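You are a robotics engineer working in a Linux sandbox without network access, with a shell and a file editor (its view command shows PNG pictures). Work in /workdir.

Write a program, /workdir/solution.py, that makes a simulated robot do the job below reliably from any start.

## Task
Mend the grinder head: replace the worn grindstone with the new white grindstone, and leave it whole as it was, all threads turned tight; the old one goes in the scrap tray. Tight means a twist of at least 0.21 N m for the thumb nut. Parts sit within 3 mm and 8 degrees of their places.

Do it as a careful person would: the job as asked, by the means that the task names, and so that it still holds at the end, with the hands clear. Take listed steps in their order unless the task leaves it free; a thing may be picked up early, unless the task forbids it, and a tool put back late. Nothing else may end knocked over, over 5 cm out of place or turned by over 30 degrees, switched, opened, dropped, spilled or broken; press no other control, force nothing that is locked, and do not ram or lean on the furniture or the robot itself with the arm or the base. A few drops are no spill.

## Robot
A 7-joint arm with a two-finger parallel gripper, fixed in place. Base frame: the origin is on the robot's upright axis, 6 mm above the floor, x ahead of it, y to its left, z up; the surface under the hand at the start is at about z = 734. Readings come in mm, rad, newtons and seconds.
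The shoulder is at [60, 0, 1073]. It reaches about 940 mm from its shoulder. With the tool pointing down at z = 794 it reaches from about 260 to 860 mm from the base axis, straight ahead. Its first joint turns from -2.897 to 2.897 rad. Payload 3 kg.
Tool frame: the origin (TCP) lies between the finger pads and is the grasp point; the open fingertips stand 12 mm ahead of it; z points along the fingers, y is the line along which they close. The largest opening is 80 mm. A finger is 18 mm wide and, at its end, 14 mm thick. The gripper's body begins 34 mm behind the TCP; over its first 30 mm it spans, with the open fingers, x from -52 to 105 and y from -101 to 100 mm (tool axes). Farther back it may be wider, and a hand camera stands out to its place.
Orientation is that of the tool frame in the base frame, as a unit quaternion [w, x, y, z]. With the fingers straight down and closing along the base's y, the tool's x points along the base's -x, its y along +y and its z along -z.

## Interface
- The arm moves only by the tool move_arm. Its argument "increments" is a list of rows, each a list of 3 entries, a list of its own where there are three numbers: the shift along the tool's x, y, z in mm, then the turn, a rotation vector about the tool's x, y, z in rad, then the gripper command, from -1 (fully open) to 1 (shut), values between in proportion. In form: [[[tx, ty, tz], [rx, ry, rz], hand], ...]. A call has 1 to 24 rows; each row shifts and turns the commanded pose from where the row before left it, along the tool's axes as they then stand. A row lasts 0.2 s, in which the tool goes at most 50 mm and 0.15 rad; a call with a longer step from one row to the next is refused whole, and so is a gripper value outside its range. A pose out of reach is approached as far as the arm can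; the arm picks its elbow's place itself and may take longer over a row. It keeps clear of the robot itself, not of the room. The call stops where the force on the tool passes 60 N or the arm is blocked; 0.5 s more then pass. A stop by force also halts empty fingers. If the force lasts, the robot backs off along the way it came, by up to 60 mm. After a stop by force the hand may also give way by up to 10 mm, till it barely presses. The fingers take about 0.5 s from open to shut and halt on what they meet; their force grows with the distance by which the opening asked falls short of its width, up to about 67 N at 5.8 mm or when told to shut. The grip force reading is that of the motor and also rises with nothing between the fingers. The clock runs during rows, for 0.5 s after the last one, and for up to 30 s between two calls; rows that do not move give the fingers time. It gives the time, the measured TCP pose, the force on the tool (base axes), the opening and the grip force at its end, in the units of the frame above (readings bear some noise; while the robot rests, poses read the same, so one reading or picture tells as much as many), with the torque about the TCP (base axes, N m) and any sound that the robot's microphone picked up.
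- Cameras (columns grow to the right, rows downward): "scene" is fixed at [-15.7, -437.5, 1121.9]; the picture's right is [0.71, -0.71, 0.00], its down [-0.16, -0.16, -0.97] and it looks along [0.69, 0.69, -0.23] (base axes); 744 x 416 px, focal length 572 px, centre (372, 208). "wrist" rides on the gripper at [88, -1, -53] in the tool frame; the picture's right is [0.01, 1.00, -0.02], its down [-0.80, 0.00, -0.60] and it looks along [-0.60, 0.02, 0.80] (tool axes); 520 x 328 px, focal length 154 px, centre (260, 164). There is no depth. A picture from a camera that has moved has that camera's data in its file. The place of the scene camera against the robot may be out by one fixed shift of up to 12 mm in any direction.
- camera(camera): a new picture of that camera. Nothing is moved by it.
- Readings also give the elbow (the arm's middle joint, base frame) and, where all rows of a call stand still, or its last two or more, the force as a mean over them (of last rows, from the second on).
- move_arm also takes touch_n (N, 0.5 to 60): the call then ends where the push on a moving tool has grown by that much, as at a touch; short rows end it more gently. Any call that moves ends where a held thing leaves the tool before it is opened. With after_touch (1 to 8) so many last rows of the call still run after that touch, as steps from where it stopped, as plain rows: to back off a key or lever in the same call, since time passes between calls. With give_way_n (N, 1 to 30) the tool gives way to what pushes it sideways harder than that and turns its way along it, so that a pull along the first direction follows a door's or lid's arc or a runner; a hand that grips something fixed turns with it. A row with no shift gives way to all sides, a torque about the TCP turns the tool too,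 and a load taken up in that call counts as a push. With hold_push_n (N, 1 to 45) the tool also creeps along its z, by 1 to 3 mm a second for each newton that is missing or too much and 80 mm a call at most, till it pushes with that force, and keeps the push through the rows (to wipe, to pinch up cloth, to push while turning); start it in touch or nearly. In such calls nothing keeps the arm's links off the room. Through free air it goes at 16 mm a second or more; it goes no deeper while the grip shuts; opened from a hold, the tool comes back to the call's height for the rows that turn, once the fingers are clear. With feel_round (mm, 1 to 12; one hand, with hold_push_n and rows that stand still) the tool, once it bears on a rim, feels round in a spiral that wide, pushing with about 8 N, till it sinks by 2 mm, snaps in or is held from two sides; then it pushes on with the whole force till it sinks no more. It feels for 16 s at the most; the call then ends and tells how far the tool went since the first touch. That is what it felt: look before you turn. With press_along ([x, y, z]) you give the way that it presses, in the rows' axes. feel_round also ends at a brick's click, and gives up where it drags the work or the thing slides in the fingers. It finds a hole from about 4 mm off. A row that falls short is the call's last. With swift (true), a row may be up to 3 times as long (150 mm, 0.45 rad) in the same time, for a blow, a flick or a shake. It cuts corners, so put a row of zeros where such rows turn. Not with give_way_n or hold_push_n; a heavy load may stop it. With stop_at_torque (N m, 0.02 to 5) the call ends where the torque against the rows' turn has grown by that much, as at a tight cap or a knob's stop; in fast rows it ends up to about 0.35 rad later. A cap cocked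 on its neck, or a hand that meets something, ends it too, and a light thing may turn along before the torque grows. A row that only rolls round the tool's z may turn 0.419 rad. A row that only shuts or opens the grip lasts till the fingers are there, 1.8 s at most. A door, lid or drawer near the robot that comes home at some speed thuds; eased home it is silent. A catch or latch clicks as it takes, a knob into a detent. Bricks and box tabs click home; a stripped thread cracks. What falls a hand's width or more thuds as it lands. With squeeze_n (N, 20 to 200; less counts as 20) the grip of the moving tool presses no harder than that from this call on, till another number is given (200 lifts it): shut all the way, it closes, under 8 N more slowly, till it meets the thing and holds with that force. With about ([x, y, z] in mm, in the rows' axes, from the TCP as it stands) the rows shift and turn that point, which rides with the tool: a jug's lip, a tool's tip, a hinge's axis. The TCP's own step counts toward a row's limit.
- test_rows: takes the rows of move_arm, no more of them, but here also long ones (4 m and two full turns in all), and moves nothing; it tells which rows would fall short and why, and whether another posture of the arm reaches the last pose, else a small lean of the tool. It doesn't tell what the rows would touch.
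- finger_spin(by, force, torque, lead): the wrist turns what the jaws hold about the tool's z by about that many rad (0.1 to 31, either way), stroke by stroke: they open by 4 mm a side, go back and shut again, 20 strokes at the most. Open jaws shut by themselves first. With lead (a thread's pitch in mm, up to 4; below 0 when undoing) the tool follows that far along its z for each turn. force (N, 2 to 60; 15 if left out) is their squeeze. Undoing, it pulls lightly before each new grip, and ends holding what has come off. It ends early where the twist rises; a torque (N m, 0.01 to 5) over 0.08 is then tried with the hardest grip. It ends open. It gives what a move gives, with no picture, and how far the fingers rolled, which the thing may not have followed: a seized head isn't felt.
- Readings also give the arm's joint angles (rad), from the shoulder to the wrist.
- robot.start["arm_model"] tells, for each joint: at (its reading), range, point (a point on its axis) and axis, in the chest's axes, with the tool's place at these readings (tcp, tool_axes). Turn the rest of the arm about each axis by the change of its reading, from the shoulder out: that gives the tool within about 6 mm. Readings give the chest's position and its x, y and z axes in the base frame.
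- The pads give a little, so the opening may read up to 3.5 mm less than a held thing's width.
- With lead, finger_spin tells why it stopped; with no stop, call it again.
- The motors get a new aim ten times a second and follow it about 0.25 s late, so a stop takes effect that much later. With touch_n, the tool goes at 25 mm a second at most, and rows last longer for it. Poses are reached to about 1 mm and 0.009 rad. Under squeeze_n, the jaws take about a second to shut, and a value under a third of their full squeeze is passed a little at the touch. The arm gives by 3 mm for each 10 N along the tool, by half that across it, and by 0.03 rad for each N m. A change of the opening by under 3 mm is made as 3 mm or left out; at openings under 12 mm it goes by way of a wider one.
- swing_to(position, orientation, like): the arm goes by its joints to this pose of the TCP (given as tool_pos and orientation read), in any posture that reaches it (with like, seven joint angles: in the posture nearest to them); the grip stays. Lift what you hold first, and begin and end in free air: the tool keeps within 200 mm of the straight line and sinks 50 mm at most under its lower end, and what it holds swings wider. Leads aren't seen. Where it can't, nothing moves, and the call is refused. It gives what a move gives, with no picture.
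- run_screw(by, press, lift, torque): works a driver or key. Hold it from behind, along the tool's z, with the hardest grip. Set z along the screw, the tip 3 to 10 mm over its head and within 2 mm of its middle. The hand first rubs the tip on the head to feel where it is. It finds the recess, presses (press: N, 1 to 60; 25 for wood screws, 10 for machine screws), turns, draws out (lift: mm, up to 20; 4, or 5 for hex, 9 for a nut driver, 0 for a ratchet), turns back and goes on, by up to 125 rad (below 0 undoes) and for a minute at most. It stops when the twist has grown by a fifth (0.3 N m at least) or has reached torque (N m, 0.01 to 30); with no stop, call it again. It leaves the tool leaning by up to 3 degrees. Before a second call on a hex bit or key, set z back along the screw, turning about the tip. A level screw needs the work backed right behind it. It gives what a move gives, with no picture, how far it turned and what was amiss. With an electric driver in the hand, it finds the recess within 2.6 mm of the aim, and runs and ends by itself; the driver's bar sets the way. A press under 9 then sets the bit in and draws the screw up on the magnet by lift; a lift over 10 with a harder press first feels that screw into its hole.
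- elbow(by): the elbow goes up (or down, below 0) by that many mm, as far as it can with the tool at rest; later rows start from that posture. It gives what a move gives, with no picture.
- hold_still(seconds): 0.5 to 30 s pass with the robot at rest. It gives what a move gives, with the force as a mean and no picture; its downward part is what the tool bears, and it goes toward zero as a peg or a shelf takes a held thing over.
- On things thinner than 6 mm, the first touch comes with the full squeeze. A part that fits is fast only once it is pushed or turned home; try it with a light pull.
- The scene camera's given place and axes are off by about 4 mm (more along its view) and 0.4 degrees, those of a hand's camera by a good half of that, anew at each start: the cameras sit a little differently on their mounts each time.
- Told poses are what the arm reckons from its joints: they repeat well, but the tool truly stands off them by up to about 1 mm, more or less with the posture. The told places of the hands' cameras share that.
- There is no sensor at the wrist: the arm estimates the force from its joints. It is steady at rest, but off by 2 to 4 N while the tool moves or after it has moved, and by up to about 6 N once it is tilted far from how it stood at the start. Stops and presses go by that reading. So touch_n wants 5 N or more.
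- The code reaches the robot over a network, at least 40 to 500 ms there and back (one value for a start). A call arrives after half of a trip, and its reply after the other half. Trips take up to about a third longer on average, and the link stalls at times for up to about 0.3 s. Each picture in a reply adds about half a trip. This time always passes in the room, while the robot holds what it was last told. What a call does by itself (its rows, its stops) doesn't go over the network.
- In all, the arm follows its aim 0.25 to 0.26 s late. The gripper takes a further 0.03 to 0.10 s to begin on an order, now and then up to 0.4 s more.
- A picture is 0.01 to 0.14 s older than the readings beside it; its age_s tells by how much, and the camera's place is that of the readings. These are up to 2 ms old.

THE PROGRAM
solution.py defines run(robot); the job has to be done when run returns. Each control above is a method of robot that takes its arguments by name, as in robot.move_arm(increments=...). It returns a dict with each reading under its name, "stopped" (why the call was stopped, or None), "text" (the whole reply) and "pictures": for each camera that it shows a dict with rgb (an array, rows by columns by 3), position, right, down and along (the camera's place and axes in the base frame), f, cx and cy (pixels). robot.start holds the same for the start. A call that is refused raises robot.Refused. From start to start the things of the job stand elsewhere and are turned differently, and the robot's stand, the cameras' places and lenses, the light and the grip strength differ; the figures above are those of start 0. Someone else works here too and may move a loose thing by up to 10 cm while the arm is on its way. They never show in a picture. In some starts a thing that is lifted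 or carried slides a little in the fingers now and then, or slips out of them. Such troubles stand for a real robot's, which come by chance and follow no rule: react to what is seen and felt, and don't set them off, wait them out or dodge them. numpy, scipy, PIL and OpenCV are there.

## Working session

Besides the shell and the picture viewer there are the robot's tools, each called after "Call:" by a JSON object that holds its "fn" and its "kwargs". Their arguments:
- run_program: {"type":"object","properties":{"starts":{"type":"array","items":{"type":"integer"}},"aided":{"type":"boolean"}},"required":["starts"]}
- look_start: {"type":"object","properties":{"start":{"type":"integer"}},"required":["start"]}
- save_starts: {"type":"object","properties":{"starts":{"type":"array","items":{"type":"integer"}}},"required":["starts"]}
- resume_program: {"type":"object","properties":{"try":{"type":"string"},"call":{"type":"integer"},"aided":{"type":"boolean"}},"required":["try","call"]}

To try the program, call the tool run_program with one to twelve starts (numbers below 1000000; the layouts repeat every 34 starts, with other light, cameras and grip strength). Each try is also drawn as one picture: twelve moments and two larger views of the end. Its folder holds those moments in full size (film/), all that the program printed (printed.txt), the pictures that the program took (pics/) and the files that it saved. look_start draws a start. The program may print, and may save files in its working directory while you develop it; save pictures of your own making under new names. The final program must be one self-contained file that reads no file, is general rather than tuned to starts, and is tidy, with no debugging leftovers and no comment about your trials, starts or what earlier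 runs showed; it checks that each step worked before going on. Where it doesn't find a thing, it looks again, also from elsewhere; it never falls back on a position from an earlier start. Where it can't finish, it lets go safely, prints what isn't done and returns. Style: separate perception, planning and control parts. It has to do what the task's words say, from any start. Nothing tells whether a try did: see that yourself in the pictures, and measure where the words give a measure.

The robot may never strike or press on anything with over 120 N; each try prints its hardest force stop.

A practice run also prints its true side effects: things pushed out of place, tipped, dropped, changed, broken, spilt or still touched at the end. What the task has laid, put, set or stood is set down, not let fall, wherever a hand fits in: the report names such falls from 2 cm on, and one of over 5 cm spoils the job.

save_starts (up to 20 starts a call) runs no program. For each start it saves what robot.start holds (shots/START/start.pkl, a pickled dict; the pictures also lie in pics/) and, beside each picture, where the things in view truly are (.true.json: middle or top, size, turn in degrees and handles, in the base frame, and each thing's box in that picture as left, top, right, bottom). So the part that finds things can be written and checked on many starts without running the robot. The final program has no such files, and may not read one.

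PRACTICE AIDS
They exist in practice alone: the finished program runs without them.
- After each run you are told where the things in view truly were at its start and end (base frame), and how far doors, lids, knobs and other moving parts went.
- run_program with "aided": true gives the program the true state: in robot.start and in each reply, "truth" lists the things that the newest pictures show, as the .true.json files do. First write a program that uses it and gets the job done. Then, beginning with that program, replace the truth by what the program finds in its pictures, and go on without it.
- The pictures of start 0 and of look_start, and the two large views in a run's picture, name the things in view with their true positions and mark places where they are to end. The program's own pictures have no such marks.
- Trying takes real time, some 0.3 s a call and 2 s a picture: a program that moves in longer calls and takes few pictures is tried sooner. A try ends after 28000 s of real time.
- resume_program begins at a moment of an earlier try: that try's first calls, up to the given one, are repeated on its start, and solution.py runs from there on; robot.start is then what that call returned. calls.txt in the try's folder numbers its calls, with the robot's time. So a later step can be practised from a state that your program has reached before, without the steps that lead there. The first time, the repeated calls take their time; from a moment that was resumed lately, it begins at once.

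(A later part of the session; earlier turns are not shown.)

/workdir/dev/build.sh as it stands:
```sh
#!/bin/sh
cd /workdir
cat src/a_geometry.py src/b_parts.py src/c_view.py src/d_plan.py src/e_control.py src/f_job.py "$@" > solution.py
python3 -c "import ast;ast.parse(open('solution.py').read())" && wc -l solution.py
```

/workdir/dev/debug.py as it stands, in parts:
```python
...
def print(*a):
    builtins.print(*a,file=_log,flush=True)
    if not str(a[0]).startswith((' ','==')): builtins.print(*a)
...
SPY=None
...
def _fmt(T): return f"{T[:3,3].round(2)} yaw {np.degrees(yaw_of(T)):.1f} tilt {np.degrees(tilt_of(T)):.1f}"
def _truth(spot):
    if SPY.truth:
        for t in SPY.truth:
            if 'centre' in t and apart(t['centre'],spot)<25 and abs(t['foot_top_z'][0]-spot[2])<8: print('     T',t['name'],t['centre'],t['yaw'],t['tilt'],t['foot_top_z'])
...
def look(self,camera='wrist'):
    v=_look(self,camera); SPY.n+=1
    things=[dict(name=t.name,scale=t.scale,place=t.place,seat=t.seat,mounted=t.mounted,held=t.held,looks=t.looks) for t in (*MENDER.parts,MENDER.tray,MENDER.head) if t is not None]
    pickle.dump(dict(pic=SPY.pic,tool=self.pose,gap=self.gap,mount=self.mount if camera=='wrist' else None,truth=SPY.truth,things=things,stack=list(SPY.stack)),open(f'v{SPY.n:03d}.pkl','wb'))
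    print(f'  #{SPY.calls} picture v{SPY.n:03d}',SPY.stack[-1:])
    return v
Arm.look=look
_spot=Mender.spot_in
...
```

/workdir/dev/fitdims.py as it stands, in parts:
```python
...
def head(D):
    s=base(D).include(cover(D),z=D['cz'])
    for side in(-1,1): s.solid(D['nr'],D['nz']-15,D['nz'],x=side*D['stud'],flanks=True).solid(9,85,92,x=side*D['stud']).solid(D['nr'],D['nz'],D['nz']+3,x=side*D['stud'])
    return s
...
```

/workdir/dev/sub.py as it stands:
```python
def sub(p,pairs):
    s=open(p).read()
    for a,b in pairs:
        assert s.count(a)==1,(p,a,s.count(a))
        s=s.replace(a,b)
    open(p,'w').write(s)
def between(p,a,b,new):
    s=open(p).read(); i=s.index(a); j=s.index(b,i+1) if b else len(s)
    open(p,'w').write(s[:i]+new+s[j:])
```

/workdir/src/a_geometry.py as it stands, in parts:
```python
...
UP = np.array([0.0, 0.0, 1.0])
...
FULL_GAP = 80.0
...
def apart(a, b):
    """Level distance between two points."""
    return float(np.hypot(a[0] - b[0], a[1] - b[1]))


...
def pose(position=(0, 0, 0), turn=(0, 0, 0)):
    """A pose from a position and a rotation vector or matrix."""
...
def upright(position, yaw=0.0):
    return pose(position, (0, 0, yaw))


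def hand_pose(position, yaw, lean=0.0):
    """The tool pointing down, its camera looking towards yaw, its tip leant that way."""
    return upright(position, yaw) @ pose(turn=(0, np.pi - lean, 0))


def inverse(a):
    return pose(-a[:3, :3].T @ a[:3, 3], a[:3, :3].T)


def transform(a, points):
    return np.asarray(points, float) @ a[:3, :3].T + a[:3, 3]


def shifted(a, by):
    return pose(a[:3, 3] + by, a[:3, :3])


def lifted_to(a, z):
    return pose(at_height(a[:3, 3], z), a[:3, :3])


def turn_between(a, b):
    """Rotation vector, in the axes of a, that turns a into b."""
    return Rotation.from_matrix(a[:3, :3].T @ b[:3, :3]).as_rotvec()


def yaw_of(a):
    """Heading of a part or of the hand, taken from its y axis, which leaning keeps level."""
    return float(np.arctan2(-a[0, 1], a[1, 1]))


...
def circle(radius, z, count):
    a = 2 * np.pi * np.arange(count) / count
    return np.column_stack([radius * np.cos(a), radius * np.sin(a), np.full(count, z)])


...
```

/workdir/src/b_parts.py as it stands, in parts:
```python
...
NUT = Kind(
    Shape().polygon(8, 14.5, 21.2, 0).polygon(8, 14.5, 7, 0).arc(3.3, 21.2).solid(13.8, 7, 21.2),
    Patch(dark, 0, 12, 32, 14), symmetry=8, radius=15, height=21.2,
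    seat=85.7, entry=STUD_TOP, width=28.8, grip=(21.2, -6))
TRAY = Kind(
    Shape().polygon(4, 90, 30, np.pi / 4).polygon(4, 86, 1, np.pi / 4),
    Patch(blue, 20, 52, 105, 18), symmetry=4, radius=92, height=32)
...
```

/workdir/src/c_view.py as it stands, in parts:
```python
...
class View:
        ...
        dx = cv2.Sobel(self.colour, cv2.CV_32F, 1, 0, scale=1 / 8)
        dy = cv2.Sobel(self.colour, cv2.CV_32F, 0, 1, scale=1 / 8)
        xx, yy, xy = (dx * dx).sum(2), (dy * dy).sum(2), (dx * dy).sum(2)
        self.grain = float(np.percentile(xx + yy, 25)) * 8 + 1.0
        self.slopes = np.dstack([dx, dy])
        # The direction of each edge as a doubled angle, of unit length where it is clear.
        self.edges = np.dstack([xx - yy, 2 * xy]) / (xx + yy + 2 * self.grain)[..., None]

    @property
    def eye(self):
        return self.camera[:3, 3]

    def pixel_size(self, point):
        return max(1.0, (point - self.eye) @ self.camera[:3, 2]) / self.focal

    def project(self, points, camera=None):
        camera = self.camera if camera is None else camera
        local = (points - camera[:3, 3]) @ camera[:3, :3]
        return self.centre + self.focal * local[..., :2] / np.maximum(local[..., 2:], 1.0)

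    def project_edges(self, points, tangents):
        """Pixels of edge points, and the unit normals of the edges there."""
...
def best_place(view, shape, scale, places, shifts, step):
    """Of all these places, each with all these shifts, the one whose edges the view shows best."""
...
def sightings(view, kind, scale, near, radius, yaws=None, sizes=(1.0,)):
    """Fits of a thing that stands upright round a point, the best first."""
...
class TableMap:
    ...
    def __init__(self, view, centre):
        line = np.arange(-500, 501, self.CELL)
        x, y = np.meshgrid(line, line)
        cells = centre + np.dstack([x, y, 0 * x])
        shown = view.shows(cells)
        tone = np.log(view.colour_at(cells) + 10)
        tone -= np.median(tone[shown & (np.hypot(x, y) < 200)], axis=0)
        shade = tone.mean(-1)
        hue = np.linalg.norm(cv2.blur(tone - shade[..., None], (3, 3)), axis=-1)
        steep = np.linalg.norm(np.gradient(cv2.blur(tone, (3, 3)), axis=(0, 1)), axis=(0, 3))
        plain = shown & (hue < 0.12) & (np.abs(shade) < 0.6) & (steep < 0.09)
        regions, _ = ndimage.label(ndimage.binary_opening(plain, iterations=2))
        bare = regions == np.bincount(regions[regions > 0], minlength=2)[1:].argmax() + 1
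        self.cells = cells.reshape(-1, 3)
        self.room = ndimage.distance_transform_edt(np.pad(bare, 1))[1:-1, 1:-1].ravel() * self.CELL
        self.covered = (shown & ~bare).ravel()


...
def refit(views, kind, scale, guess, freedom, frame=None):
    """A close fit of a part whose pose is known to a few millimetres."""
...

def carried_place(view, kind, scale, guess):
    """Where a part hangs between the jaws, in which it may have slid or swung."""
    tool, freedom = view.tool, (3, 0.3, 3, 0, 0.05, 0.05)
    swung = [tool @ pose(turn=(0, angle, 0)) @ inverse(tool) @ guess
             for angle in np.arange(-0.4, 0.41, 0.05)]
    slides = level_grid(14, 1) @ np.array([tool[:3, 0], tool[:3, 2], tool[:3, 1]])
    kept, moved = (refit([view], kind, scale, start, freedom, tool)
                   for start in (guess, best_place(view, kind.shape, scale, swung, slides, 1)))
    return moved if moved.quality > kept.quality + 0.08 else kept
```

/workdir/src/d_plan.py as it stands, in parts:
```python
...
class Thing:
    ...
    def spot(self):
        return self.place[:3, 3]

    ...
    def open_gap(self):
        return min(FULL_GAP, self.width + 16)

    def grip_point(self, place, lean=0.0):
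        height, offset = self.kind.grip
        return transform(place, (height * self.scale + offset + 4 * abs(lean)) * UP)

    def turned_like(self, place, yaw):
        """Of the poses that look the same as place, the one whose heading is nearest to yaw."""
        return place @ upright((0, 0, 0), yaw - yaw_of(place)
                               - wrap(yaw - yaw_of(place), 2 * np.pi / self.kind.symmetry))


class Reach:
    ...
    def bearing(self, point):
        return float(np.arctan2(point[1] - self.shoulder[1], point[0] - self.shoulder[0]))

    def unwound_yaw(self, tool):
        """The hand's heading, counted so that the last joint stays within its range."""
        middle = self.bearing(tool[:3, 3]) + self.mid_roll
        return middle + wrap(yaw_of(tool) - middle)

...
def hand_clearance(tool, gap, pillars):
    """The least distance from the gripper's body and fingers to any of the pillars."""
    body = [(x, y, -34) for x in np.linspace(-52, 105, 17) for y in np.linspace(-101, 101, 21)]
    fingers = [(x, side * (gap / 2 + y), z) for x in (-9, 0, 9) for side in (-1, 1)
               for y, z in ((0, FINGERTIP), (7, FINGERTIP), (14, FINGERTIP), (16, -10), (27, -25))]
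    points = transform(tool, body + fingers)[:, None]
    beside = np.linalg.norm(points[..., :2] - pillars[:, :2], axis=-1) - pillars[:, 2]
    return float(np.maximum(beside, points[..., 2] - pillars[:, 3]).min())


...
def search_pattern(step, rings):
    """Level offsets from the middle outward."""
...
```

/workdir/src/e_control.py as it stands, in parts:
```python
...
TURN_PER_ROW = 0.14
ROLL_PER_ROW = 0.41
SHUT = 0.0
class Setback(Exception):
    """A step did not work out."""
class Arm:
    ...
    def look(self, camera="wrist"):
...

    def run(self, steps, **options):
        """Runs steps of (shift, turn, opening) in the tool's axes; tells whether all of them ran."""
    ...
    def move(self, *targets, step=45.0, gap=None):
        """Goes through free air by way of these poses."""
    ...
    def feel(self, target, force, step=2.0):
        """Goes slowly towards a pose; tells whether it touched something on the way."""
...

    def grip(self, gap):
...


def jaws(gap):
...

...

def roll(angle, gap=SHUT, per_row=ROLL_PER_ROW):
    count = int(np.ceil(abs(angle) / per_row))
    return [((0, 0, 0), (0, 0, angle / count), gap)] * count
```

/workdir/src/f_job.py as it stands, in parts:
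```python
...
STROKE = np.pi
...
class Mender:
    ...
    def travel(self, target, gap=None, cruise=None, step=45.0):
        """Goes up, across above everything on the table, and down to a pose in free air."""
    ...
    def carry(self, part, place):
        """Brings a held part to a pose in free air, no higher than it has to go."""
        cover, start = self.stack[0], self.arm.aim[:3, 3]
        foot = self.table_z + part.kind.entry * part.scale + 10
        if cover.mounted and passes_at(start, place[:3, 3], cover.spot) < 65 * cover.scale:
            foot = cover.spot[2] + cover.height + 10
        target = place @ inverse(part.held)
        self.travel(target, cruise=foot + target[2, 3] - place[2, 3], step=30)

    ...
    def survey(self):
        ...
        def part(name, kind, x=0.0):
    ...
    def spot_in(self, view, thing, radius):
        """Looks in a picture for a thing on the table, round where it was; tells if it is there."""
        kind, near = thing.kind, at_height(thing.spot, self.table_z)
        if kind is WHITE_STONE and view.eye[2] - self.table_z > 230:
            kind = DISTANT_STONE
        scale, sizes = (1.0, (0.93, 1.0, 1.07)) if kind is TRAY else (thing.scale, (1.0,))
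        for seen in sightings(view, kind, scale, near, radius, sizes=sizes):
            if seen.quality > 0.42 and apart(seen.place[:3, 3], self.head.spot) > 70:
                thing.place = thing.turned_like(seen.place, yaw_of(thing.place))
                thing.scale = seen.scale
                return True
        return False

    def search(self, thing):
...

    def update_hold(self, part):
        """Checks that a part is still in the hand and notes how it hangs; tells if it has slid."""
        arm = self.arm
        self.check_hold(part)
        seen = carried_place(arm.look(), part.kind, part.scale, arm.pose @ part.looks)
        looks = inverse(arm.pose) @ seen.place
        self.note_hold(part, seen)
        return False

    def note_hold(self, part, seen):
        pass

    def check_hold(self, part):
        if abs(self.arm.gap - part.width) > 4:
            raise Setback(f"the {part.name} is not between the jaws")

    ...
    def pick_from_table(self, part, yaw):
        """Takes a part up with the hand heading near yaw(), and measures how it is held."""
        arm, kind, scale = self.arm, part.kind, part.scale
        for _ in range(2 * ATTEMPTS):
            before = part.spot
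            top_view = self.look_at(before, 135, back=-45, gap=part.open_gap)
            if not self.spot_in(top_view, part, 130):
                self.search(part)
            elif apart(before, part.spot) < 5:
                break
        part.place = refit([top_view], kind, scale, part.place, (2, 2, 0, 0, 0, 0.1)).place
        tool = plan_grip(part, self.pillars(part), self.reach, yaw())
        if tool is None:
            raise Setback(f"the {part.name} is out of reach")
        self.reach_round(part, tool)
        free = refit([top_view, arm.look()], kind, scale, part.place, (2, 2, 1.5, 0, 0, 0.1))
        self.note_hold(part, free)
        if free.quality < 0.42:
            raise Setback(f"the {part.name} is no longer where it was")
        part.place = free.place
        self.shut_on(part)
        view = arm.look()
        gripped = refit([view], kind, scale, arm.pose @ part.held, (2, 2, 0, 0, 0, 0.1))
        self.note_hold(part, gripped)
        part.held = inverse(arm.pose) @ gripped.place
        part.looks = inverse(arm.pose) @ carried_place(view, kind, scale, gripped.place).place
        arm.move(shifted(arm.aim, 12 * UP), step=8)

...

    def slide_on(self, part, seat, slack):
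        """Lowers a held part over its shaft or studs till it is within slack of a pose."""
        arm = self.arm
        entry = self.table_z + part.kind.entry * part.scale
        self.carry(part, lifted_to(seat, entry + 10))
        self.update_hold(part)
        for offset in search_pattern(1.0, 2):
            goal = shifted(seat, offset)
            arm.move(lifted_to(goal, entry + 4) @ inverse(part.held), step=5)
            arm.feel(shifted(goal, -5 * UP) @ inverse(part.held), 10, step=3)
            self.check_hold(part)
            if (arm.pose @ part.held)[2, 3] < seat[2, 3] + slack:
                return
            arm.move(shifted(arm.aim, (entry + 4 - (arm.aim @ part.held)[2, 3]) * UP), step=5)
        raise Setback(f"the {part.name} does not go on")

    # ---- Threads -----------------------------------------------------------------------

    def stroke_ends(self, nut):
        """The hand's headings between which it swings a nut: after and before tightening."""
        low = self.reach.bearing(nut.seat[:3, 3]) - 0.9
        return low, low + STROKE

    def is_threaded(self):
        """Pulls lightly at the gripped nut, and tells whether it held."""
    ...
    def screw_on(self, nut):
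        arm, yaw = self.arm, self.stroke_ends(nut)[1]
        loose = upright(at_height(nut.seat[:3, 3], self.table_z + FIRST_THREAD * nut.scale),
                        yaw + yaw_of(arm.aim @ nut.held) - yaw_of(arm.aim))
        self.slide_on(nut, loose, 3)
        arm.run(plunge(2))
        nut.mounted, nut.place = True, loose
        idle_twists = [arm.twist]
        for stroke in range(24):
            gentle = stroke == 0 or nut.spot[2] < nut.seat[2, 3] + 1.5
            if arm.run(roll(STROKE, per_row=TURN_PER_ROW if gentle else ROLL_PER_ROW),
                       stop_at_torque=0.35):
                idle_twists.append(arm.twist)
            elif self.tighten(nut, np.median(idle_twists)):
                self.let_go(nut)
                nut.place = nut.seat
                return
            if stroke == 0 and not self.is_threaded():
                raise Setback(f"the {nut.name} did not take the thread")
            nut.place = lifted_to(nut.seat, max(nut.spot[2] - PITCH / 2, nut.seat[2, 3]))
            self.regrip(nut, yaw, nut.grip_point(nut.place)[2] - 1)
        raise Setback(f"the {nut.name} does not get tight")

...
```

```bash
cd /workdir && echo "--- 7"; cut -c1-200 runs/016_start7/log.txt | head -50; ls runs/016_start7 runs/016_start7/*/
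```

```text
--- 7
== survey() call 0
== find_head() call 0
  #1 t4.4 find_head n9 p[243.2, 379.1, 1059.2] y64.3 F[0.0, 1.5, 1.0] Mz0.01 g80.0/0.0 
  #2 picture v001 ['find_head']
   sightings [(0.65, 335, 564), (0.39, 338, 568)]
  #3 t7.0 find_head n5 p[322.1, 537.4, 974.2] y64.3 F[-0.4, 0.4, 0.3] Mz-0.05 g80.0/0.0 
  #4 picture v002 ['find_head']
   sightings [(0.29, 344, 580), (0.25, 341, 592)]
   sightings [(0.51, 339, 569), (0.25, 340, 588)]
   sightings [(0.69, 338, 568), (0.22, 340, 584)]
   sightings [(0.69, 336, 565), (0.42, 336, 562)]
   sightings [(0.69, 334, 562), (0.69, 335, 562)]
   sightings [(0.69, 333, 559), (0.45, 334, 557)]
   sightings [(0.69, 331, 556), (0.3, 336, 554)]
== measure_head() call 4
  #5 t11.6 measure_head n13 p[336.8, 564.6, 918.6] y161.4 F[0.9, 1.1, 0.9] Mz0.0 g80.0/0.1 
  #6 picture v003 ['measure_head']
  #7 t16.8 measure_head n22 p[336.9, 564.3, 918.8] y-10.7 F[-0.5, 0.9, 0.2] Mz0.0 g80.0/0.1 
  #8 picture v004 ['measure_head']
  #9 t19.7 measure_head n11 p[337.1, 564.5, 898.2] y63.8 F[-0.9, 0.6, 1.0] Mz-0.05 g80.0/0.1 
  #10 picture v005 ['measure_head']
  #11 t21.3 measure_head n1 p[337.0, 565.2, 891.1] y63.8 F[-0.4, 2.2, 0.9] Mz0.0 g46.0/0.0 
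  #12 t23.7 measure_head n11 p[337.3, 565.7, 880.0] y63.8 F[0.1, 1.2, 2.3] Mz0.0 g46.0/0.2 stopped in row 9: the force on the tool changed by as much as was asked; the commanded pose now lies on the r
  #13 picture v006 ['measure_head']
  #14 t24.6 measure_head n1 p[337.2, 565.2, 895.3] y63.8 F[0.8, 1.1, -1.3] Mz-0.04 g46.0/0.1 
   HEAD [337.3  565.59 734.3 ] yaw -47.0 tilt 0.0 1.0421 mount [ 0.19  0.68 -1.29] [-2.55 -4.38 -3.12]
   sightings [(0.79, 254, 712), (0.33, 621, 694), (0.33, 639, 682)]
   spot white grindstone True [254.49 711.68 734.3 ] yaw -31.2 tilt 0.0 moved 167.9
     T white grindstone [256.0, 712.0, 750.0] -120.0 0 [735.0, 765.0]
   sightings [(0.6, 562, 586), (0.59, 561, 586), (0.49, 569, 585)]
   spot scrap tray True [561.88 586.25 734.3 ] yaw -43.5 tilt 0.0 moved 225.5
     T scrap tray [564.0, 585.0, 749.0] -44.0 0 [735.0, 764.0]
== take_off(left thumb nut) call 14
== unscrew(left thumb nut) call 14
  #15 t30.0 reach_round n8 p[286.9, 619.1, 869.1] y18.4 F[0.7, 1.1, 0.3] Mz0.0 g46.0/0.1 
  #16 t32.0 reach_round n6 p[286.7, 620.3, 845.5] y18.4 F[-0.6, 0.5, 1.9] Mz0.02 g45.8/0.2 stopped in row 6: the force on the tool changed by as much as was asked; the commanded pose now lies on the r
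!! SETBACK reach_round(left thumb nut) the fingers met something at the left thumb nut
== recover(left thumb nut) call 16
  #17 t32.8 recover n1 p[286.6, 620.3, 845.5] y18.4 F[-0.6, 1.0, 1.5] Mz0.02 g45.8/0.1 
  #18 t33.8 recover n2 p[286.9, 618.8, 908.8] y18.4 F[1.2, 3.2, -0.4] Mz0.03 g46.0/0.1 
== take_off(left thumb nut) call 18
== unscrew(left thumb nut) call 18
  #19 t35.1 reach_round n3 p[286.7, 619.1, 870.2] y18.4 F[0.2, 0.4, -1.4] Mz-0.07 g46.0/0.1 
  #20 t37.2 reach_round n7 p[286.2, 619.3, 845.4] y18.3 F[-1.7, 0.9, 1.4] Mz-0.11 g45.8/0.0 stopped in row 7: the force on the tool changed by as much as was asked; the commanded pose now lies on the 
!! SETBACK reach_round(left thumb nut) the fingers met something at the left thumb nut
== recover(left thumb nut) call 20
  #21 t38.0 recover n1 p[286.3, 619.4, 845.5] y18.2 F[-2.7, 1.6, 1.1] Mz-0.12 g45.8/0.2 
  #22 t39.1 recover n2 p[287.7, 619.3, 909.8] y18.3 F[2.6, 2.0, 0.8] Mz-0.05 g46.0/0.2 
== take_off(left thumb nut) call 22
== unscrew(left thumb nut) call 22
runs/016_start7:
calls.txt
film
film.png
log.txt
pics
printed.txt
solution.py
v001.pkl
v002.pkl
v003.pkl
v004.pkl
v005.pkl
v006.pkl

runs/016_start7/film/:
00_0s.png
01_7s.png
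02_17s.png
03_17s.png
04_24s.png
05_30s.png
06_35s.png
07_40s.png
08_46s.png
09_46s.png
10_53s.png
11_53s.png

runs/016_start7/pics/:
000_scene.json
000_scene.png
000_wrist.json
000_wrist.png
002_wrist.json
002_wrist.png
005_wrist.json
005_wrist.png
007_wrist.json
007_wrist.png
010_wrist.json
010_wrist.png
012_wrist.json
012_wrist.png
016_wrist.json
016_wrist.png
```

```bash
cd /workdir && cat > dev/x_profile.py <<'EOF'
def mend(self):
    self.survey()
    arm=self.arm; nut=self.nuts[0]
    for extra in (5,8,10,12,16,20,24,28):
        tool=hand_pose(nut.grip_point(nut.place),self.square_yaw)
        self.travel(shifted(tool,36*UP),nut.width+extra,cruise=0) if extra>5 else self.travel(shifted(tool,36*UP),nut.width+extra)
        arm.grip(nut.width+extra+8); arm.grip(nut.width+extra)
        t=arm.feel(tool,6,step=1.6)
        s=self.head.scale
        print('PROF',extra,round(arm.gap,1),t,'throat above tcp',round(self.table_z+128.1*s-arm.height,1),'xy',transform(inverse(nut.seat),arm.pose[:3,3])[:2],'thick',round((70.85-28.2)*s-arm.gap/2,1),arm.reading['force'])
        arm.move(shifted(tool,36*UP))
Mender.mend=mend
EOF
dev/build.sh dev/debug.py dev/x_profile.py
```

```text
1396 solution.py
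```

Call:
{"fn": "run_program", "kwargs": {"starts": [7], "aided": true}}

```text
start 7: the program ran to its end; ended at 94 s after 54 calls; force stops 0; side effects: the hand isn't clear of millhead cover; picture: runs/017_start7/film.png
truly, at the start (base frame, mm): white grindstone middle [256.0, 712.0, 750.0], turned -120.0 degrees; upper grinding plate middle [338.0, 566.0, 819.0], turned -47.0 degrees; throat cover middle [338.0, 566.0, 842.0], turned -47.0 degrees; thumb nut middle [288.0, 619.0, 836.0], turned -107.0 degrees; thumb nut middle [388.0, 512.0, 835.0], turned -47.0 degrees; millhead scrap top [564.0, 585.0, 739.0], turned -44.0 degrees
truly, at the end (base frame, mm): white grindstone middle [256.0, 712.0, 750.0], turned -120.0 degrees; feed auger middle [338.0, 566.0, 838.0], turned -47.0 degrees; upper grinding plate middle [338.0, 566.0, 819.0], turned -47.0 degrees; throat cover middle [338.0, 566.0, 842.0], turned -47.0 degrees; thumb nut middle [288.0, 619.0, 836.0], turned -107.0 degrees; thumb nut middle [388.0, 512.0, 835.0], turned -47.0 degrees; scrap tray middle [564.0, 585.0, 749.0], turned -44.0 degrees; leaflet middle [553.0, 853.0, 859.0], turned -44.0 degrees
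PROF 5 35.0 False throat above tcp 28.6 xy [0.35 0.37] thick 27.0 [2.3, 1.3, 1.3]
PROF 8 38.0 False throat above tcp 30.1 xy [ 0.51 -0.05] thick 25.5 [0.5, 0.7, -0.6]
PROF 10 39.8 False throat above tcp 29.7 xy [ 0.1  -0.63] thick 24.6 [-1.3, 1.8, 0.8]
PROF 12 41.8 False throat above tcp 27.5 xy [-0.92  0.33] thick 23.6 [-2.0, 3.2, 1.0]
PROF 16 46.0 True throat above tcp 17.9 xy [-0.77  0.19] thick 21.5 [-0.5, 1.5, 2.0]
PROF 20 49.9 True throat above tcp 15.1 xy [-0.91  0.05] thick 19.5 [-2.6, 1.8, 1.0]
PROF 24 53.8 True throat above tcp 11.8 xy [-0.85  0.4 ] thick 17.6 [-0.9, 2.1, 0.8]
PROF 28 58.1 True throat above tcp 6.5 xy [0.   0.29] thick 15.4 [-0.6, -0.3, 3.1]
```

```bash
cd /workdir && grep -nE "left the tool|^==" runs/015_start5/log.txt | head -20 | cut -c1-220; grep -n -B3 -A8 "left the tool" runs/015_start5/log.txt | cut -c1-260 | head -40; grep -nE "left the tool" runs/01*/log.txt runs/01*/printed.txt | cut -c1-200; nproc; grep -A40 "== put_on(left thumb nut) call 547" runs/016_start1/log.txt | grep -E "hold|SETB" | cut -c1-200;  grep -E "hold update|SETBACK|LETGO" runs/016_start1/log.txt | tail -9 | cut -c1-200
```

```text
1:== survey() call 0
2:== find_head() call 0
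15:== measure_head() call 4
33:== take_off(left thumb nut) call 14
34:== unscrew(left thumb nut) call 14
66:== park(left thumb nut) call 43
76:== take_off(right thumb nut) call 49
77:== unscrew(right thumb nut) call 49
125:== park(right thumb nut) call 94
126:  #95 t201.6 set_down n23 p[389.3, 477.6, 921.2] y99.0 F[-1.2, 0.3, 0.1] Mz-0.05 g0.0/34.4 stopped in row 14: the held thing left the tool; the commanded pose is now the measured one
123-  #93 t197.3 is_threaded n1 p[460.9, 569.0, 851.5] y-176.6 F[-2.6, 9.0, -2.3] Mz-0.07 g29.4/50.7 
124-  #94 t198.5 draw_off n3 p[463.8, 566.0, 862.5] y-176.7 F[0.2, 0.7, -0.3] Mz-0.09 g29.4/51.0 
125-== park(right thumb nut) call 94
126:  #95 t201.6 set_down n23 p[389.3, 477.6, 921.2] y99.0 F[-1.2, 0.3, 0.1] Mz-0.05 g0.0/34.4 stopped in row 14: the held thing left the tool; the commanded pose is now the measured one
127-!! SETBACK set_down(right thumb nut) the arm was stopped on its way
128-lution.py", line 1247, in g
129-    try: return f(self,*a,**k)
130-                ~^^^^^^^^^^^^^
131-  File "solution.py", line 1070, in set_down
132-    self.travel(shifted(place, 60 * UP) @ inverse(part.held))
133-    ~~~~~~~~~~~^^^^^^^^^^^^^^^^^^^^^^^^^^^^^^^^^^^^^^^^^^^^^^
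134-  File "solution.py", line 888, in travel
runs/015_start5/log.txt:126:  #95 t201.6 set_down n23 p[389.3, 477.6, 921.2] y99.0 F[-1.2, 0.3, 0.1] Mz-0.05 g0.0/34.4 stopped in row 14: the held thing left the tool; the commanded pose is now the me
2
   hold pick_f left thumb nut q 0.66 at [-0.19  0.1  15.32] d [-0.09  0.   -0.93] rot deg [0.  0.  0.6] [663.   170.86 735.98] yaw -79.1 tilt 0.0
   hold pick_f left thumb nut q 0.49 at [-0.19 -0.25 14.72] d [-0.16 -0.25 -0.  ] rot deg [-0.    0.   -1.45] [662.9  171.   735.98] yaw -77.7 tilt 0.0
   LETGO cover [803.96  18.61 816.08] yaw -93.9 tilt 0.3 vs seat [0.55 0.08 0.39] over table 81.02
   hold update left thumb nut q 0.57 at [ 1.23  0.19 15.61] d [0.99 0.35 1.05] rot deg [-0.    0.3   0.36] [808.59  90.65 847.89] yaw -78.3 tilt 0.6
!! SETBACK slide_on(left thumb nut) the left thumb nut does not go on
   hold update left thumb nut q 0.62 at [ 2.31  0.39 15.93] d [2.06 0.54 1.37] rot deg [-0.    1.54  0.55] [665.21 169.02 774.16] yaw -78.6 tilt 0.5
   LETGO left thumb nut [664.25 171.32 738.18] yaw -77.7 tilt 0.2 vs seat [-144.26   80.1   -85.01] over table 3.13
   hold update left thumb nut q 0.61 at [ 1.37  0.36 14.3 ] d [ 1.35  0.31 -0.03] rot deg [-0.    0.18  0.56] [808.    89.79 848.4 ] yaw -78.7 tilt 0.8
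   LETGO left thumb nut [808.61  90.33 823.26] yaw 148.7 tilt 0.1 vs seat [ 0.11 -0.89  0.07] over table 88.21
   hold update right thumb nut q 0.61 at [ 2.28  0.38 13.54] d [ 0.58 -0.03 -0.4 ] rot deg [-0.    0.08  0.64] [799.92 -56.19 849.45] yaw -59.3 tilt 0.5
   LETGO right thumb nut [797.53 -53.83 823.7 ] yaw -178.9 tilt 0.1 vs seat [-0.79  0.32  0.51] over table 88.64
```

```bash
cd /workdir && sed -n '/== put_on(right thumb nut)/,$p' runs/016_start3/log.txt | cut -c1-150 | head -90; ls runs/016_start3/film
```

```text
== put_on(right thumb nut) call 406
== pick_from_table(right thumb nut) call 406
  #407 t720.0 pick_from_table n7 p[530.3, 405.9, 877.6] y40.9 F[-0.4, -0.6, 1.0] Mz0.17 g45.5/0.1 
  #408 picture v034 ['pick_from_table']
   sightings [(0.78, 495, 376), (0.31, 561, 467), (0.25, 505, 509)]
   spot right thumb nut True [495.06 376.45 742.18] yaw -35.7 tilt 0.0 moved 0.8
     T thumb nut [495.0, 377.0, 753.0] -168.0 0 [743.0, 764.0]
  #409 t726.1 reach_round n21 p[495.1, 376.6, 787.4] y172.3 F[-0.3, -1.1, -0.8] Mz0.2 g45.5/0.0 
  #410 t727.9 reach_round n6 p[495.0, 376.6, 758.0] y172.2 F[-1.0, -0.2, -0.8] Mz0.1 g45.5/0.1 
  #411 picture v035 ['pick_from_table']
   hold pick_f right thumb nut q 0.69 at [ 0.18  0.14 15.2 ] d [ 0.14  0.   -0.62] rot deg [ 0.  -0.  -1.5] [495.19 376.44 742.8 ] yaw -32.8 tilt 0.0
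     T thumb nut [495.0, 377.0, 753.0] -168.0 0 [743.0, 764.0]
  #412 t729.9 shut_on n1 p[494.9, 376.4, 757.9] y172.2 F[-1.1, -0.3, -0.6] Mz0.1 g30.0/51.1 
  #413 picture v036 ['pick_from_table']
   hold pick_f right thumb nut q 0.54 at [ 0.64 -0.16 15.1 ] d [ 0.39 -0.16  0.  ] rot deg [-0.   -0.    0.39] [495.58 376.44 742.8 ] yaw -33.2 tilt 0
     T thumb nut [495.0, 377.0, 753.0] -168.0 0 [743.0, 764.0]
  #414 t731.1 pick_from_table n2 p[495.2, 376.4, 769.5] y172.1 F[-0.8, -0.3, -0.6] Mz-0.01 g30.0/51.3 
== screw_on(right thumb nut) call 414
  #415 t733.9 carry n11 p[603.5, 518.3, 869.8] y172.2 F[-0.8, -0.3, 0.0] Mz0.05 g30.0/51.2 
  #416 t734.9 carry n2 p[603.4, 518.1, 870.0] y172.2 F[-1.0, -0.2, -0.1] Mz0.06 g30.0/50.8 
  #417 picture v037 ['update_hold']
   hold update right thumb nut q 0.71 at [ 1.37  0.02 14.51] d [0.03 0.17 0.09] rot deg [0.   0.27 0.44] [604.78 517.86 855.49] yaw -33.7 tilt 0.9
     T thumb nut [603.0, 519.0, 866.0] -168.0 0 [855.0, 876.0]
  #418 t736.1 slide_on n2 p[603.5, 518.2, 863.4] y171.7 F[-0.9, -0.7, -0.4] Mz0.19 g30.0/50.7 
  #419 t737.8 slide_on n6 p[603.5, 518.1, 852.6] y171.7 F[-0.6, 0.6, 0.2] Mz0.14 g30.0/50.7 stopped in row 6: the force on the tool changed by as much
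  #420 t738.6 screw_on n1 p[603.5, 518.1, 852.6] y171.7 F[-1.7, -0.4, 3.4] Mz0.16 g30.0/50.9 
  #421 t743.9 screw_on n23 p[604.2, 518.0, 852.3] y-8.3 F[2.3, -1.2, 2.5] Mz0.2 g30.0/51.4 
  #422 t744.7 is_threaded n1 p[604.2, 518.0, 852.3] y-8.5 F[6.2, 1.6, -7.8] Mz0.19 g30.0/50.6 
  #423 t745.4 is_threaded n1 p[604.2, 518.0, 852.3] y-8.5 F[2.7, -1.6, 2.2] Mz0.19 g30.0/51.2 
  #424 t750.2 regrip n11 p[604.0, 517.8, 851.6] y172.0 F[-1.9, -1.7, 0.5] Mz0.21 g29.9/50.8 
  #425 t752.4 screw_on n8 p[603.9, 517.9, 851.1] y-8.0 F[-0.5, -1.5, -0.7] Mz0.02 g29.9/50.8 
  #426 t756.0 regrip n11 p[603.9, 517.9, 850.8] y172.2 F[0.9, -0.6, -0.6] Mz0.05 g29.9/50.3 
  #427 t758.6 screw_on n8 p[603.7, 518.0, 850.3] y-8.0 F[-0.4, 0.1, -0.3] Mz0.08 g29.9/51.3 
  #428 t762.2 regrip n11 p[604.1, 517.9, 850.5] y172.1 F[-0.3, -1.5, 0.8] Mz0.14 g29.9/51.1 
  #429 t764.4 screw_on n8 p[603.7, 517.9, 850.0] y-8.1 F[-0.7, 0.7, 0.0] Mz-0.03 g29.9/51.0 
  #430 t767.9 regrip n11 p[603.9, 517.8, 849.6] y172.2 F[0.0, 0.2, -0.9] Mz0.26 g29.9/50.5 
  #431 t771.0 screw_on n8 p[603.9, 517.9, 849.2] y-7.8 F[-0.7, -0.2, -1.0] Mz0.13 g29.9/51.5 
  #432 t775.3 regrip n11 p[603.7, 517.9, 850.4] y172.1 F[-1.4, 0.1, 1.2] Mz0.18 g28.6/50.9 
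  #433 t777.5 screw_on n8 p[603.8, 517.9, 849.9] y-8.3 F[-1.0, 0.0, 1.6] Mz0.04 g28.6/51.1 
  #434 t780.9 regrip n11 p[604.4, 517.8, 848.5] y172.3 F[-0.5, -0.7, -1.0] Mz0.14 g29.8/51.3 
  #435 t783.1 screw_on n8 p[603.4, 518.0, 847.8] y-8.3 F[-2.9, 0.6, -1.2] Mz0.05 g29.8/51.4 
  #436 t786.7 regrip n11 p[604.1, 517.9, 848.0] y172.2 F[-1.4, 0.6, -0.1] Mz0.21 g29.8/51.2 
  #437 t788.9 screw_on n8 p[603.8, 518.0, 847.5] y-7.9 F[-1.9, -0.4, -0.2] Mz0.17 g29.8/51.1 
  #438 t792.5 regrip n11 p[604.4, 517.9, 847.5] y172.0 F[-0.3, 0.3, -1.0] Mz0.03 g29.8/51.2 
  #439 t795.1 screw_on n8 p[603.4, 518.0, 847.0] y-7.9 F[-2.6, 0.7, 0.1] Mz0.14 g29.8/51.4 
  #440 t798.6 regrip n11 p[604.1, 517.9, 846.6] y172.0 F[-0.2, 2.4, -0.2] Mz0.11 g29.8/51.1 
  #441 t801.2 screw_on n8 p[603.4, 517.9, 845.9] y-7.9 F[-1.7, 0.2, -1.6] Mz0.07 g29.8/51.2 
  #442 t804.8 regrip n11 p[604.0, 517.7, 845.8] y172.0 F[0.9, -2.0, -0.6] Mz0.2 g29.8/51.0 
  #443 t807.8 screw_on n8 p[603.6, 518.1, 845.3] y-7.7 F[-1.0, 0.4, -0.4] Mz0.06 g29.8/51.2 
  #444 t811.4 regrip n11 p[604.4, 518.0, 846.3] y171.9 F[2.0, -1.9, -1.7] Mz0.02 g29.8/51.3 
  #445 t818.5 screw_on n23 p[603.3, 518.1, 845.9] y-7.9 F[-3.6, 0.8, -1.1] Mz0.03 g29.8/50.5 
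  #446 t822.1 regrip n11 p[603.5, 518.0, 846.2] y172.2 F[-1.9, -0.4, 1.3] Mz0.03 g28.7/50.8 
  #447 t827.2 screw_on n23 p[604.2, 518.1, 845.7] y37.1 F[-1.3, -1.0, -0.4] Mz-0.17 g28.7/51.5 stopped in row 19: the torque grew by the amount asked;
  #448 t828.8 tighten n1 p[604.2, 518.0, 845.7] y31.9 F[-0.2, -2.3, 0.4] Mz0.54 g28.7/51.5 
  #449 t829.5 tighten n1 p[604.2, 518.0, 845.7] y27.0 F[-1.9, -2.1, 3.1] Mz0.39 g28.7/51.1 
  #450 t830.3 tighten n1 p[604.3, 518.0, 845.6] y21.3 F[-0.2, -1.6, 1.7] Mz1.08 g28.7/51.1 
  #451 t831.1 tighten n1 p[604.3, 518.0, 845.6] y15.7 F[0.2, 1.2, 1.2] Mz1.3 g28.7/51.1 
  #452 t831.9 tighten n1 p[604.3, 517.9, 845.6] y10.3 F[-0.3, -0.8, 0.7] Mz1.49 g28.7/50.8 
   LETGO right thumb nut [603.71 517.6  830.5 ] yaw 164.9 tilt 0.2 vs seat [-0.34 -0.41  1.27] over table 88.32
  #453 t832.9 let_go n1 p[604.4, 518.0, 844.4] y8.6 F[-1.7, -1.0, -1.1] Mz0.43 g45.7/0.0 
  #454 t833.9 let_go n2 p[603.9, 517.7, 875.0] y8.6 F[-0.7, 0.2, -1.6] Mz0.16 g45.7/0.0 
  #455 t836.0  n7 p[480.8, 482.9, 1041.6] y49.3 F[-1.1, -0.4, -0.8] Mz0.0 g79.7/0.0 
  #456 picture v038 []
00_0s.png
01_41s.png
02_66s.png
03_107s.png
04_161s.png
05_204s.png
06_283s.png
07_354s.png
08_492s.png
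09_674s.png
10_750s.png
11_836s.png
```

```bash
cd /workdir && cat > /tmp/ed.py <<'EOF'
import sys; sys.path.insert(0,'dev')
from sub import *
between('src/c_view.py','def carried_place',None,'''def carried_place(view, kind, scale, guess):
    """Where a part hangs between the jaws, in which it may have sunk, swung or turned."""
    tool, freedom = view.tool, (0.5, 0.2, 3, 0, 0.04, 0.05)
    turns = np.arange(0, 0.2, 2.2 / kind.radius)
    places = [tool @ pose(turn=(0, swing, turn)) @ inverse(tool) @ guess
              for swing in np.linspace(-0.24, 0.24, 9) for turn in np.union1d(-turns, turns)]
    slides = np.array([x * tool[:3, 0] + z * tool[:3, 2]
                       for x in (-3, 0, 3) for z in np.arange(-6, 15)])
    kept, moved = (refit([view], kind, scale, start, freedom, tool)
                   for start in (guess, best_place(view, kind.shape, scale, places, slides, 1)))
    return moved if moved.quality > kept.quality + 0.05 else kept


''')
sub('src/c_view.py',[("        self.covered = (shown & ~bare).ravel()\n",'''
    def block(self, spot):
        self.room = np.minimum(self.room, np.linalg.norm(self.cells[:, :2] - spot[:2], axis=1) - 30)
''')])
sub('src/d_plan.py',[("return min(FULL_GAP, self.width + 16)",'''beside_throat = self.kind is NUT and self.mounted
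        return min(FULL_GAP, self.width + (6.5 if beside_throat else 16))'''),
 ("(16, -10), (27, -25))]","(16, -5), (25, -20))]")])
sub('src/e_control.py',[('''    @property
    def push(self):
        """The upward force on the tool."""
        return self.reading["force"][2]

''',''),
('''def roll(angle, gap=SHUT, per_row=ROLL_PER_ROW):
    count = int(np.ceil(abs(angle) / per_row))
    return [((0, 0, 0), (0, 0, angle / count), gap)] * count
''','''def roll(angle, gap=SHUT, per_row=ROLL_PER_ROW):
    count = int(np.ceil(abs(angle) / per_row))
    return [((0, 0, 0), (0, 0, angle / count), gap)] * count


def orbit(held, angle):
    """Turns a held part clockwise about its own axis, however it sits in the jaws."""
    count = int(np.ceil(abs(angle) / TURN_PER_ROW))
    step = held @ upright((0, 0, 0), -angle / count) @ inverse(held)
    return [(step[:3, 3], turn_between(np.eye(4), step), SHUT)] * count
''')])
J='src/f_job.py'
between(J,'    def update_hold','    def check_hold','''    def update_hold(self, part):
        """Checks that a part is still in the hand and notes how it hangs; tells if it has slid."""
        arm = self.arm
        self.check_hold(part)
        seen = carried_place(arm.look(), part.kind, part.scale, arm.pose @ part.looks)
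        slide = inverse(arm.pose) @ seen.place @ inverse(part.looks)
        rim = transform(part.looks, circle(part.radius, part.height / 2, 8))
        if seen.quality < 0.42 or np.linalg.norm(transform(slide, rim) - rim, axis=1).max() < 1.3:
            return False
        part.held, part.looks = slide @ part.held, slide @ part.looks
        return True

''')
between(J,'    def slide_on','    # ---- Threads','''    def slide_on(self, part, seat, slack):
        """Lowers a held part over its shaft or studs till it is within slack of a pose."""
        arm = self.arm
        entry = self.table_z + part.kind.entry * part.scale
        self.carry(part, lifted_to(seat, entry + 12))
        pattern = list(search_pattern(1.1, 2) if part.kind is NUT else search_pattern(1.8, 1))
        offsets = iter(pattern)
        for _ in range(len(pattern)):
            if self.update_hold(part):
                offsets = iter(pattern)
            goal = shifted(seat, next(offsets))
            arm.move(lifted_to(goal, entry + 5) @ inverse(part.held), step=5)
            arm.feel(shifted(goal, -5 * UP) @ inverse(part.held), 10, step=3)
            self.check_hold(part)
            if (arm.pose @ part.held)[2, 3] < seat[2, 3] + slack:
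                return
            arm.move(shifted(arm.aim, (entry + 8 - (arm.aim @ part.held)[2, 3]) * UP), step=5)
        raise Setback(f"the {part.name} does not go on")

''')
sub(J,[("        self.note_hold(part, free)\n",""),("        self.note_hold(part, gripped)\n",""),
("low = self.reach.bearing(nut.seat[:3, 3]) - 0.9","low = self.reach.unwound_yaw(hand_pose(nut.seat[:3, 3], self.square_yaw)) - 1.1"),
("self.slide_on(nut, loose, 3)","self.slide_on(nut, loose, 4)"),
('''            gentle = stroke == 0 or nut.spot[2] < nut.seat[2, 3] + 1.5
            if arm.run(roll(STROKE, per_row=TURN_PER_ROW if gentle else ROLL_PER_ROW),
                       stop_at_torque=0.35):''','''            pace = TURN_PER_ROW if nut.spot[2] < nut.seat[2, 3] + 1.5 else ROLL_PER_ROW
            steps = roll(STROKE, per_row=pace) if stroke else orbit(nut.held, STROKE)
            if arm.run(steps, stop_at_torque=0.35):'''),
("part.kind.entry * part.scale + 10\n","part.kind.entry * part.scale + 14\n"),
("cover.height + 10","cover.height + 14"),
('''        for seen in sightings(view, kind, scale, near, radius, sizes=sizes):
            if seen.quality > 0.42 and apart(seen.place[:3, 3], self.head.spot) > 70:
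                thing.place = thing.turned_like(seen.place, yaw_of(thing.place))
                thing.scale = seen.scale
                return True
        return False
''','''        taken = [other.spot for other in self.parts if other is not thing and not other.mounted]
        found = [seen for seen in sightings(view, kind, scale, near, radius, sizes=sizes)
                 if seen.quality > 0.42 and apart(seen.place[:3, 3], self.head.spot) > 70
                 and (kind is TRAY or all(apart(seen.place[:3, 3], spot) > 22 for spot in taken))]
        if found:
            seen = max(found, key=lambda one: one.quality - apart(one.place[:3, 3], near) / 500)
            thing.place = thing.turned_like(seen.place, yaw_of(thing.place))
            thing.scale = seen.scale
        return bool(found)
''')])
D='dev/debug.py'
between(D,'def note_hold','_mh=','''_uh=Mender.update_hold
def update_hold(self,part):
    r=_uh(self,part); h=self.arm.pose@part.held
    print('   held' if not r else '   SLID',part.name,_fmt(h)); _truth(h[:3,3]); return r
Mender.update_hold=update_hold
_cp=carried_place
def carried_place(view,kind,scale,guess):
    seen=_cp(view,kind,scale,guess); h=inverse(view.tool)@seen.place; ref=inverse(view.tool)@guess
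    print('   hold',SPY.stack[-1][:6],'q',round(seen.quality,2),'d',(h-ref)[:3,3],'rot deg',np.degrees(Rotation.from_matrix(h[:3,:3]@ref[:3,:3].T).as_rotvec()))
    return seen
''')
sub(D,[("    print(f'  #{SPY.calls} picture v{SPY.n:03d}',SPY.stack[-1:])\n","""    print(f'  #{SPY.calls} picture v{SPY.n:03d}',SPY.stack[-1:])
    if 'recover' in SPY.stack and SPY.truth: print('   ALL',[(t['name'][:9],t['centre'],t['tilt']) for t in SPY.truth if 'centre' in t and t['name'] not in('leaflet',)])
""")])
EOF
python3 /tmp/ed.py && dev/build.sh dev/debug.py
```

```text
1402 solution.py
```

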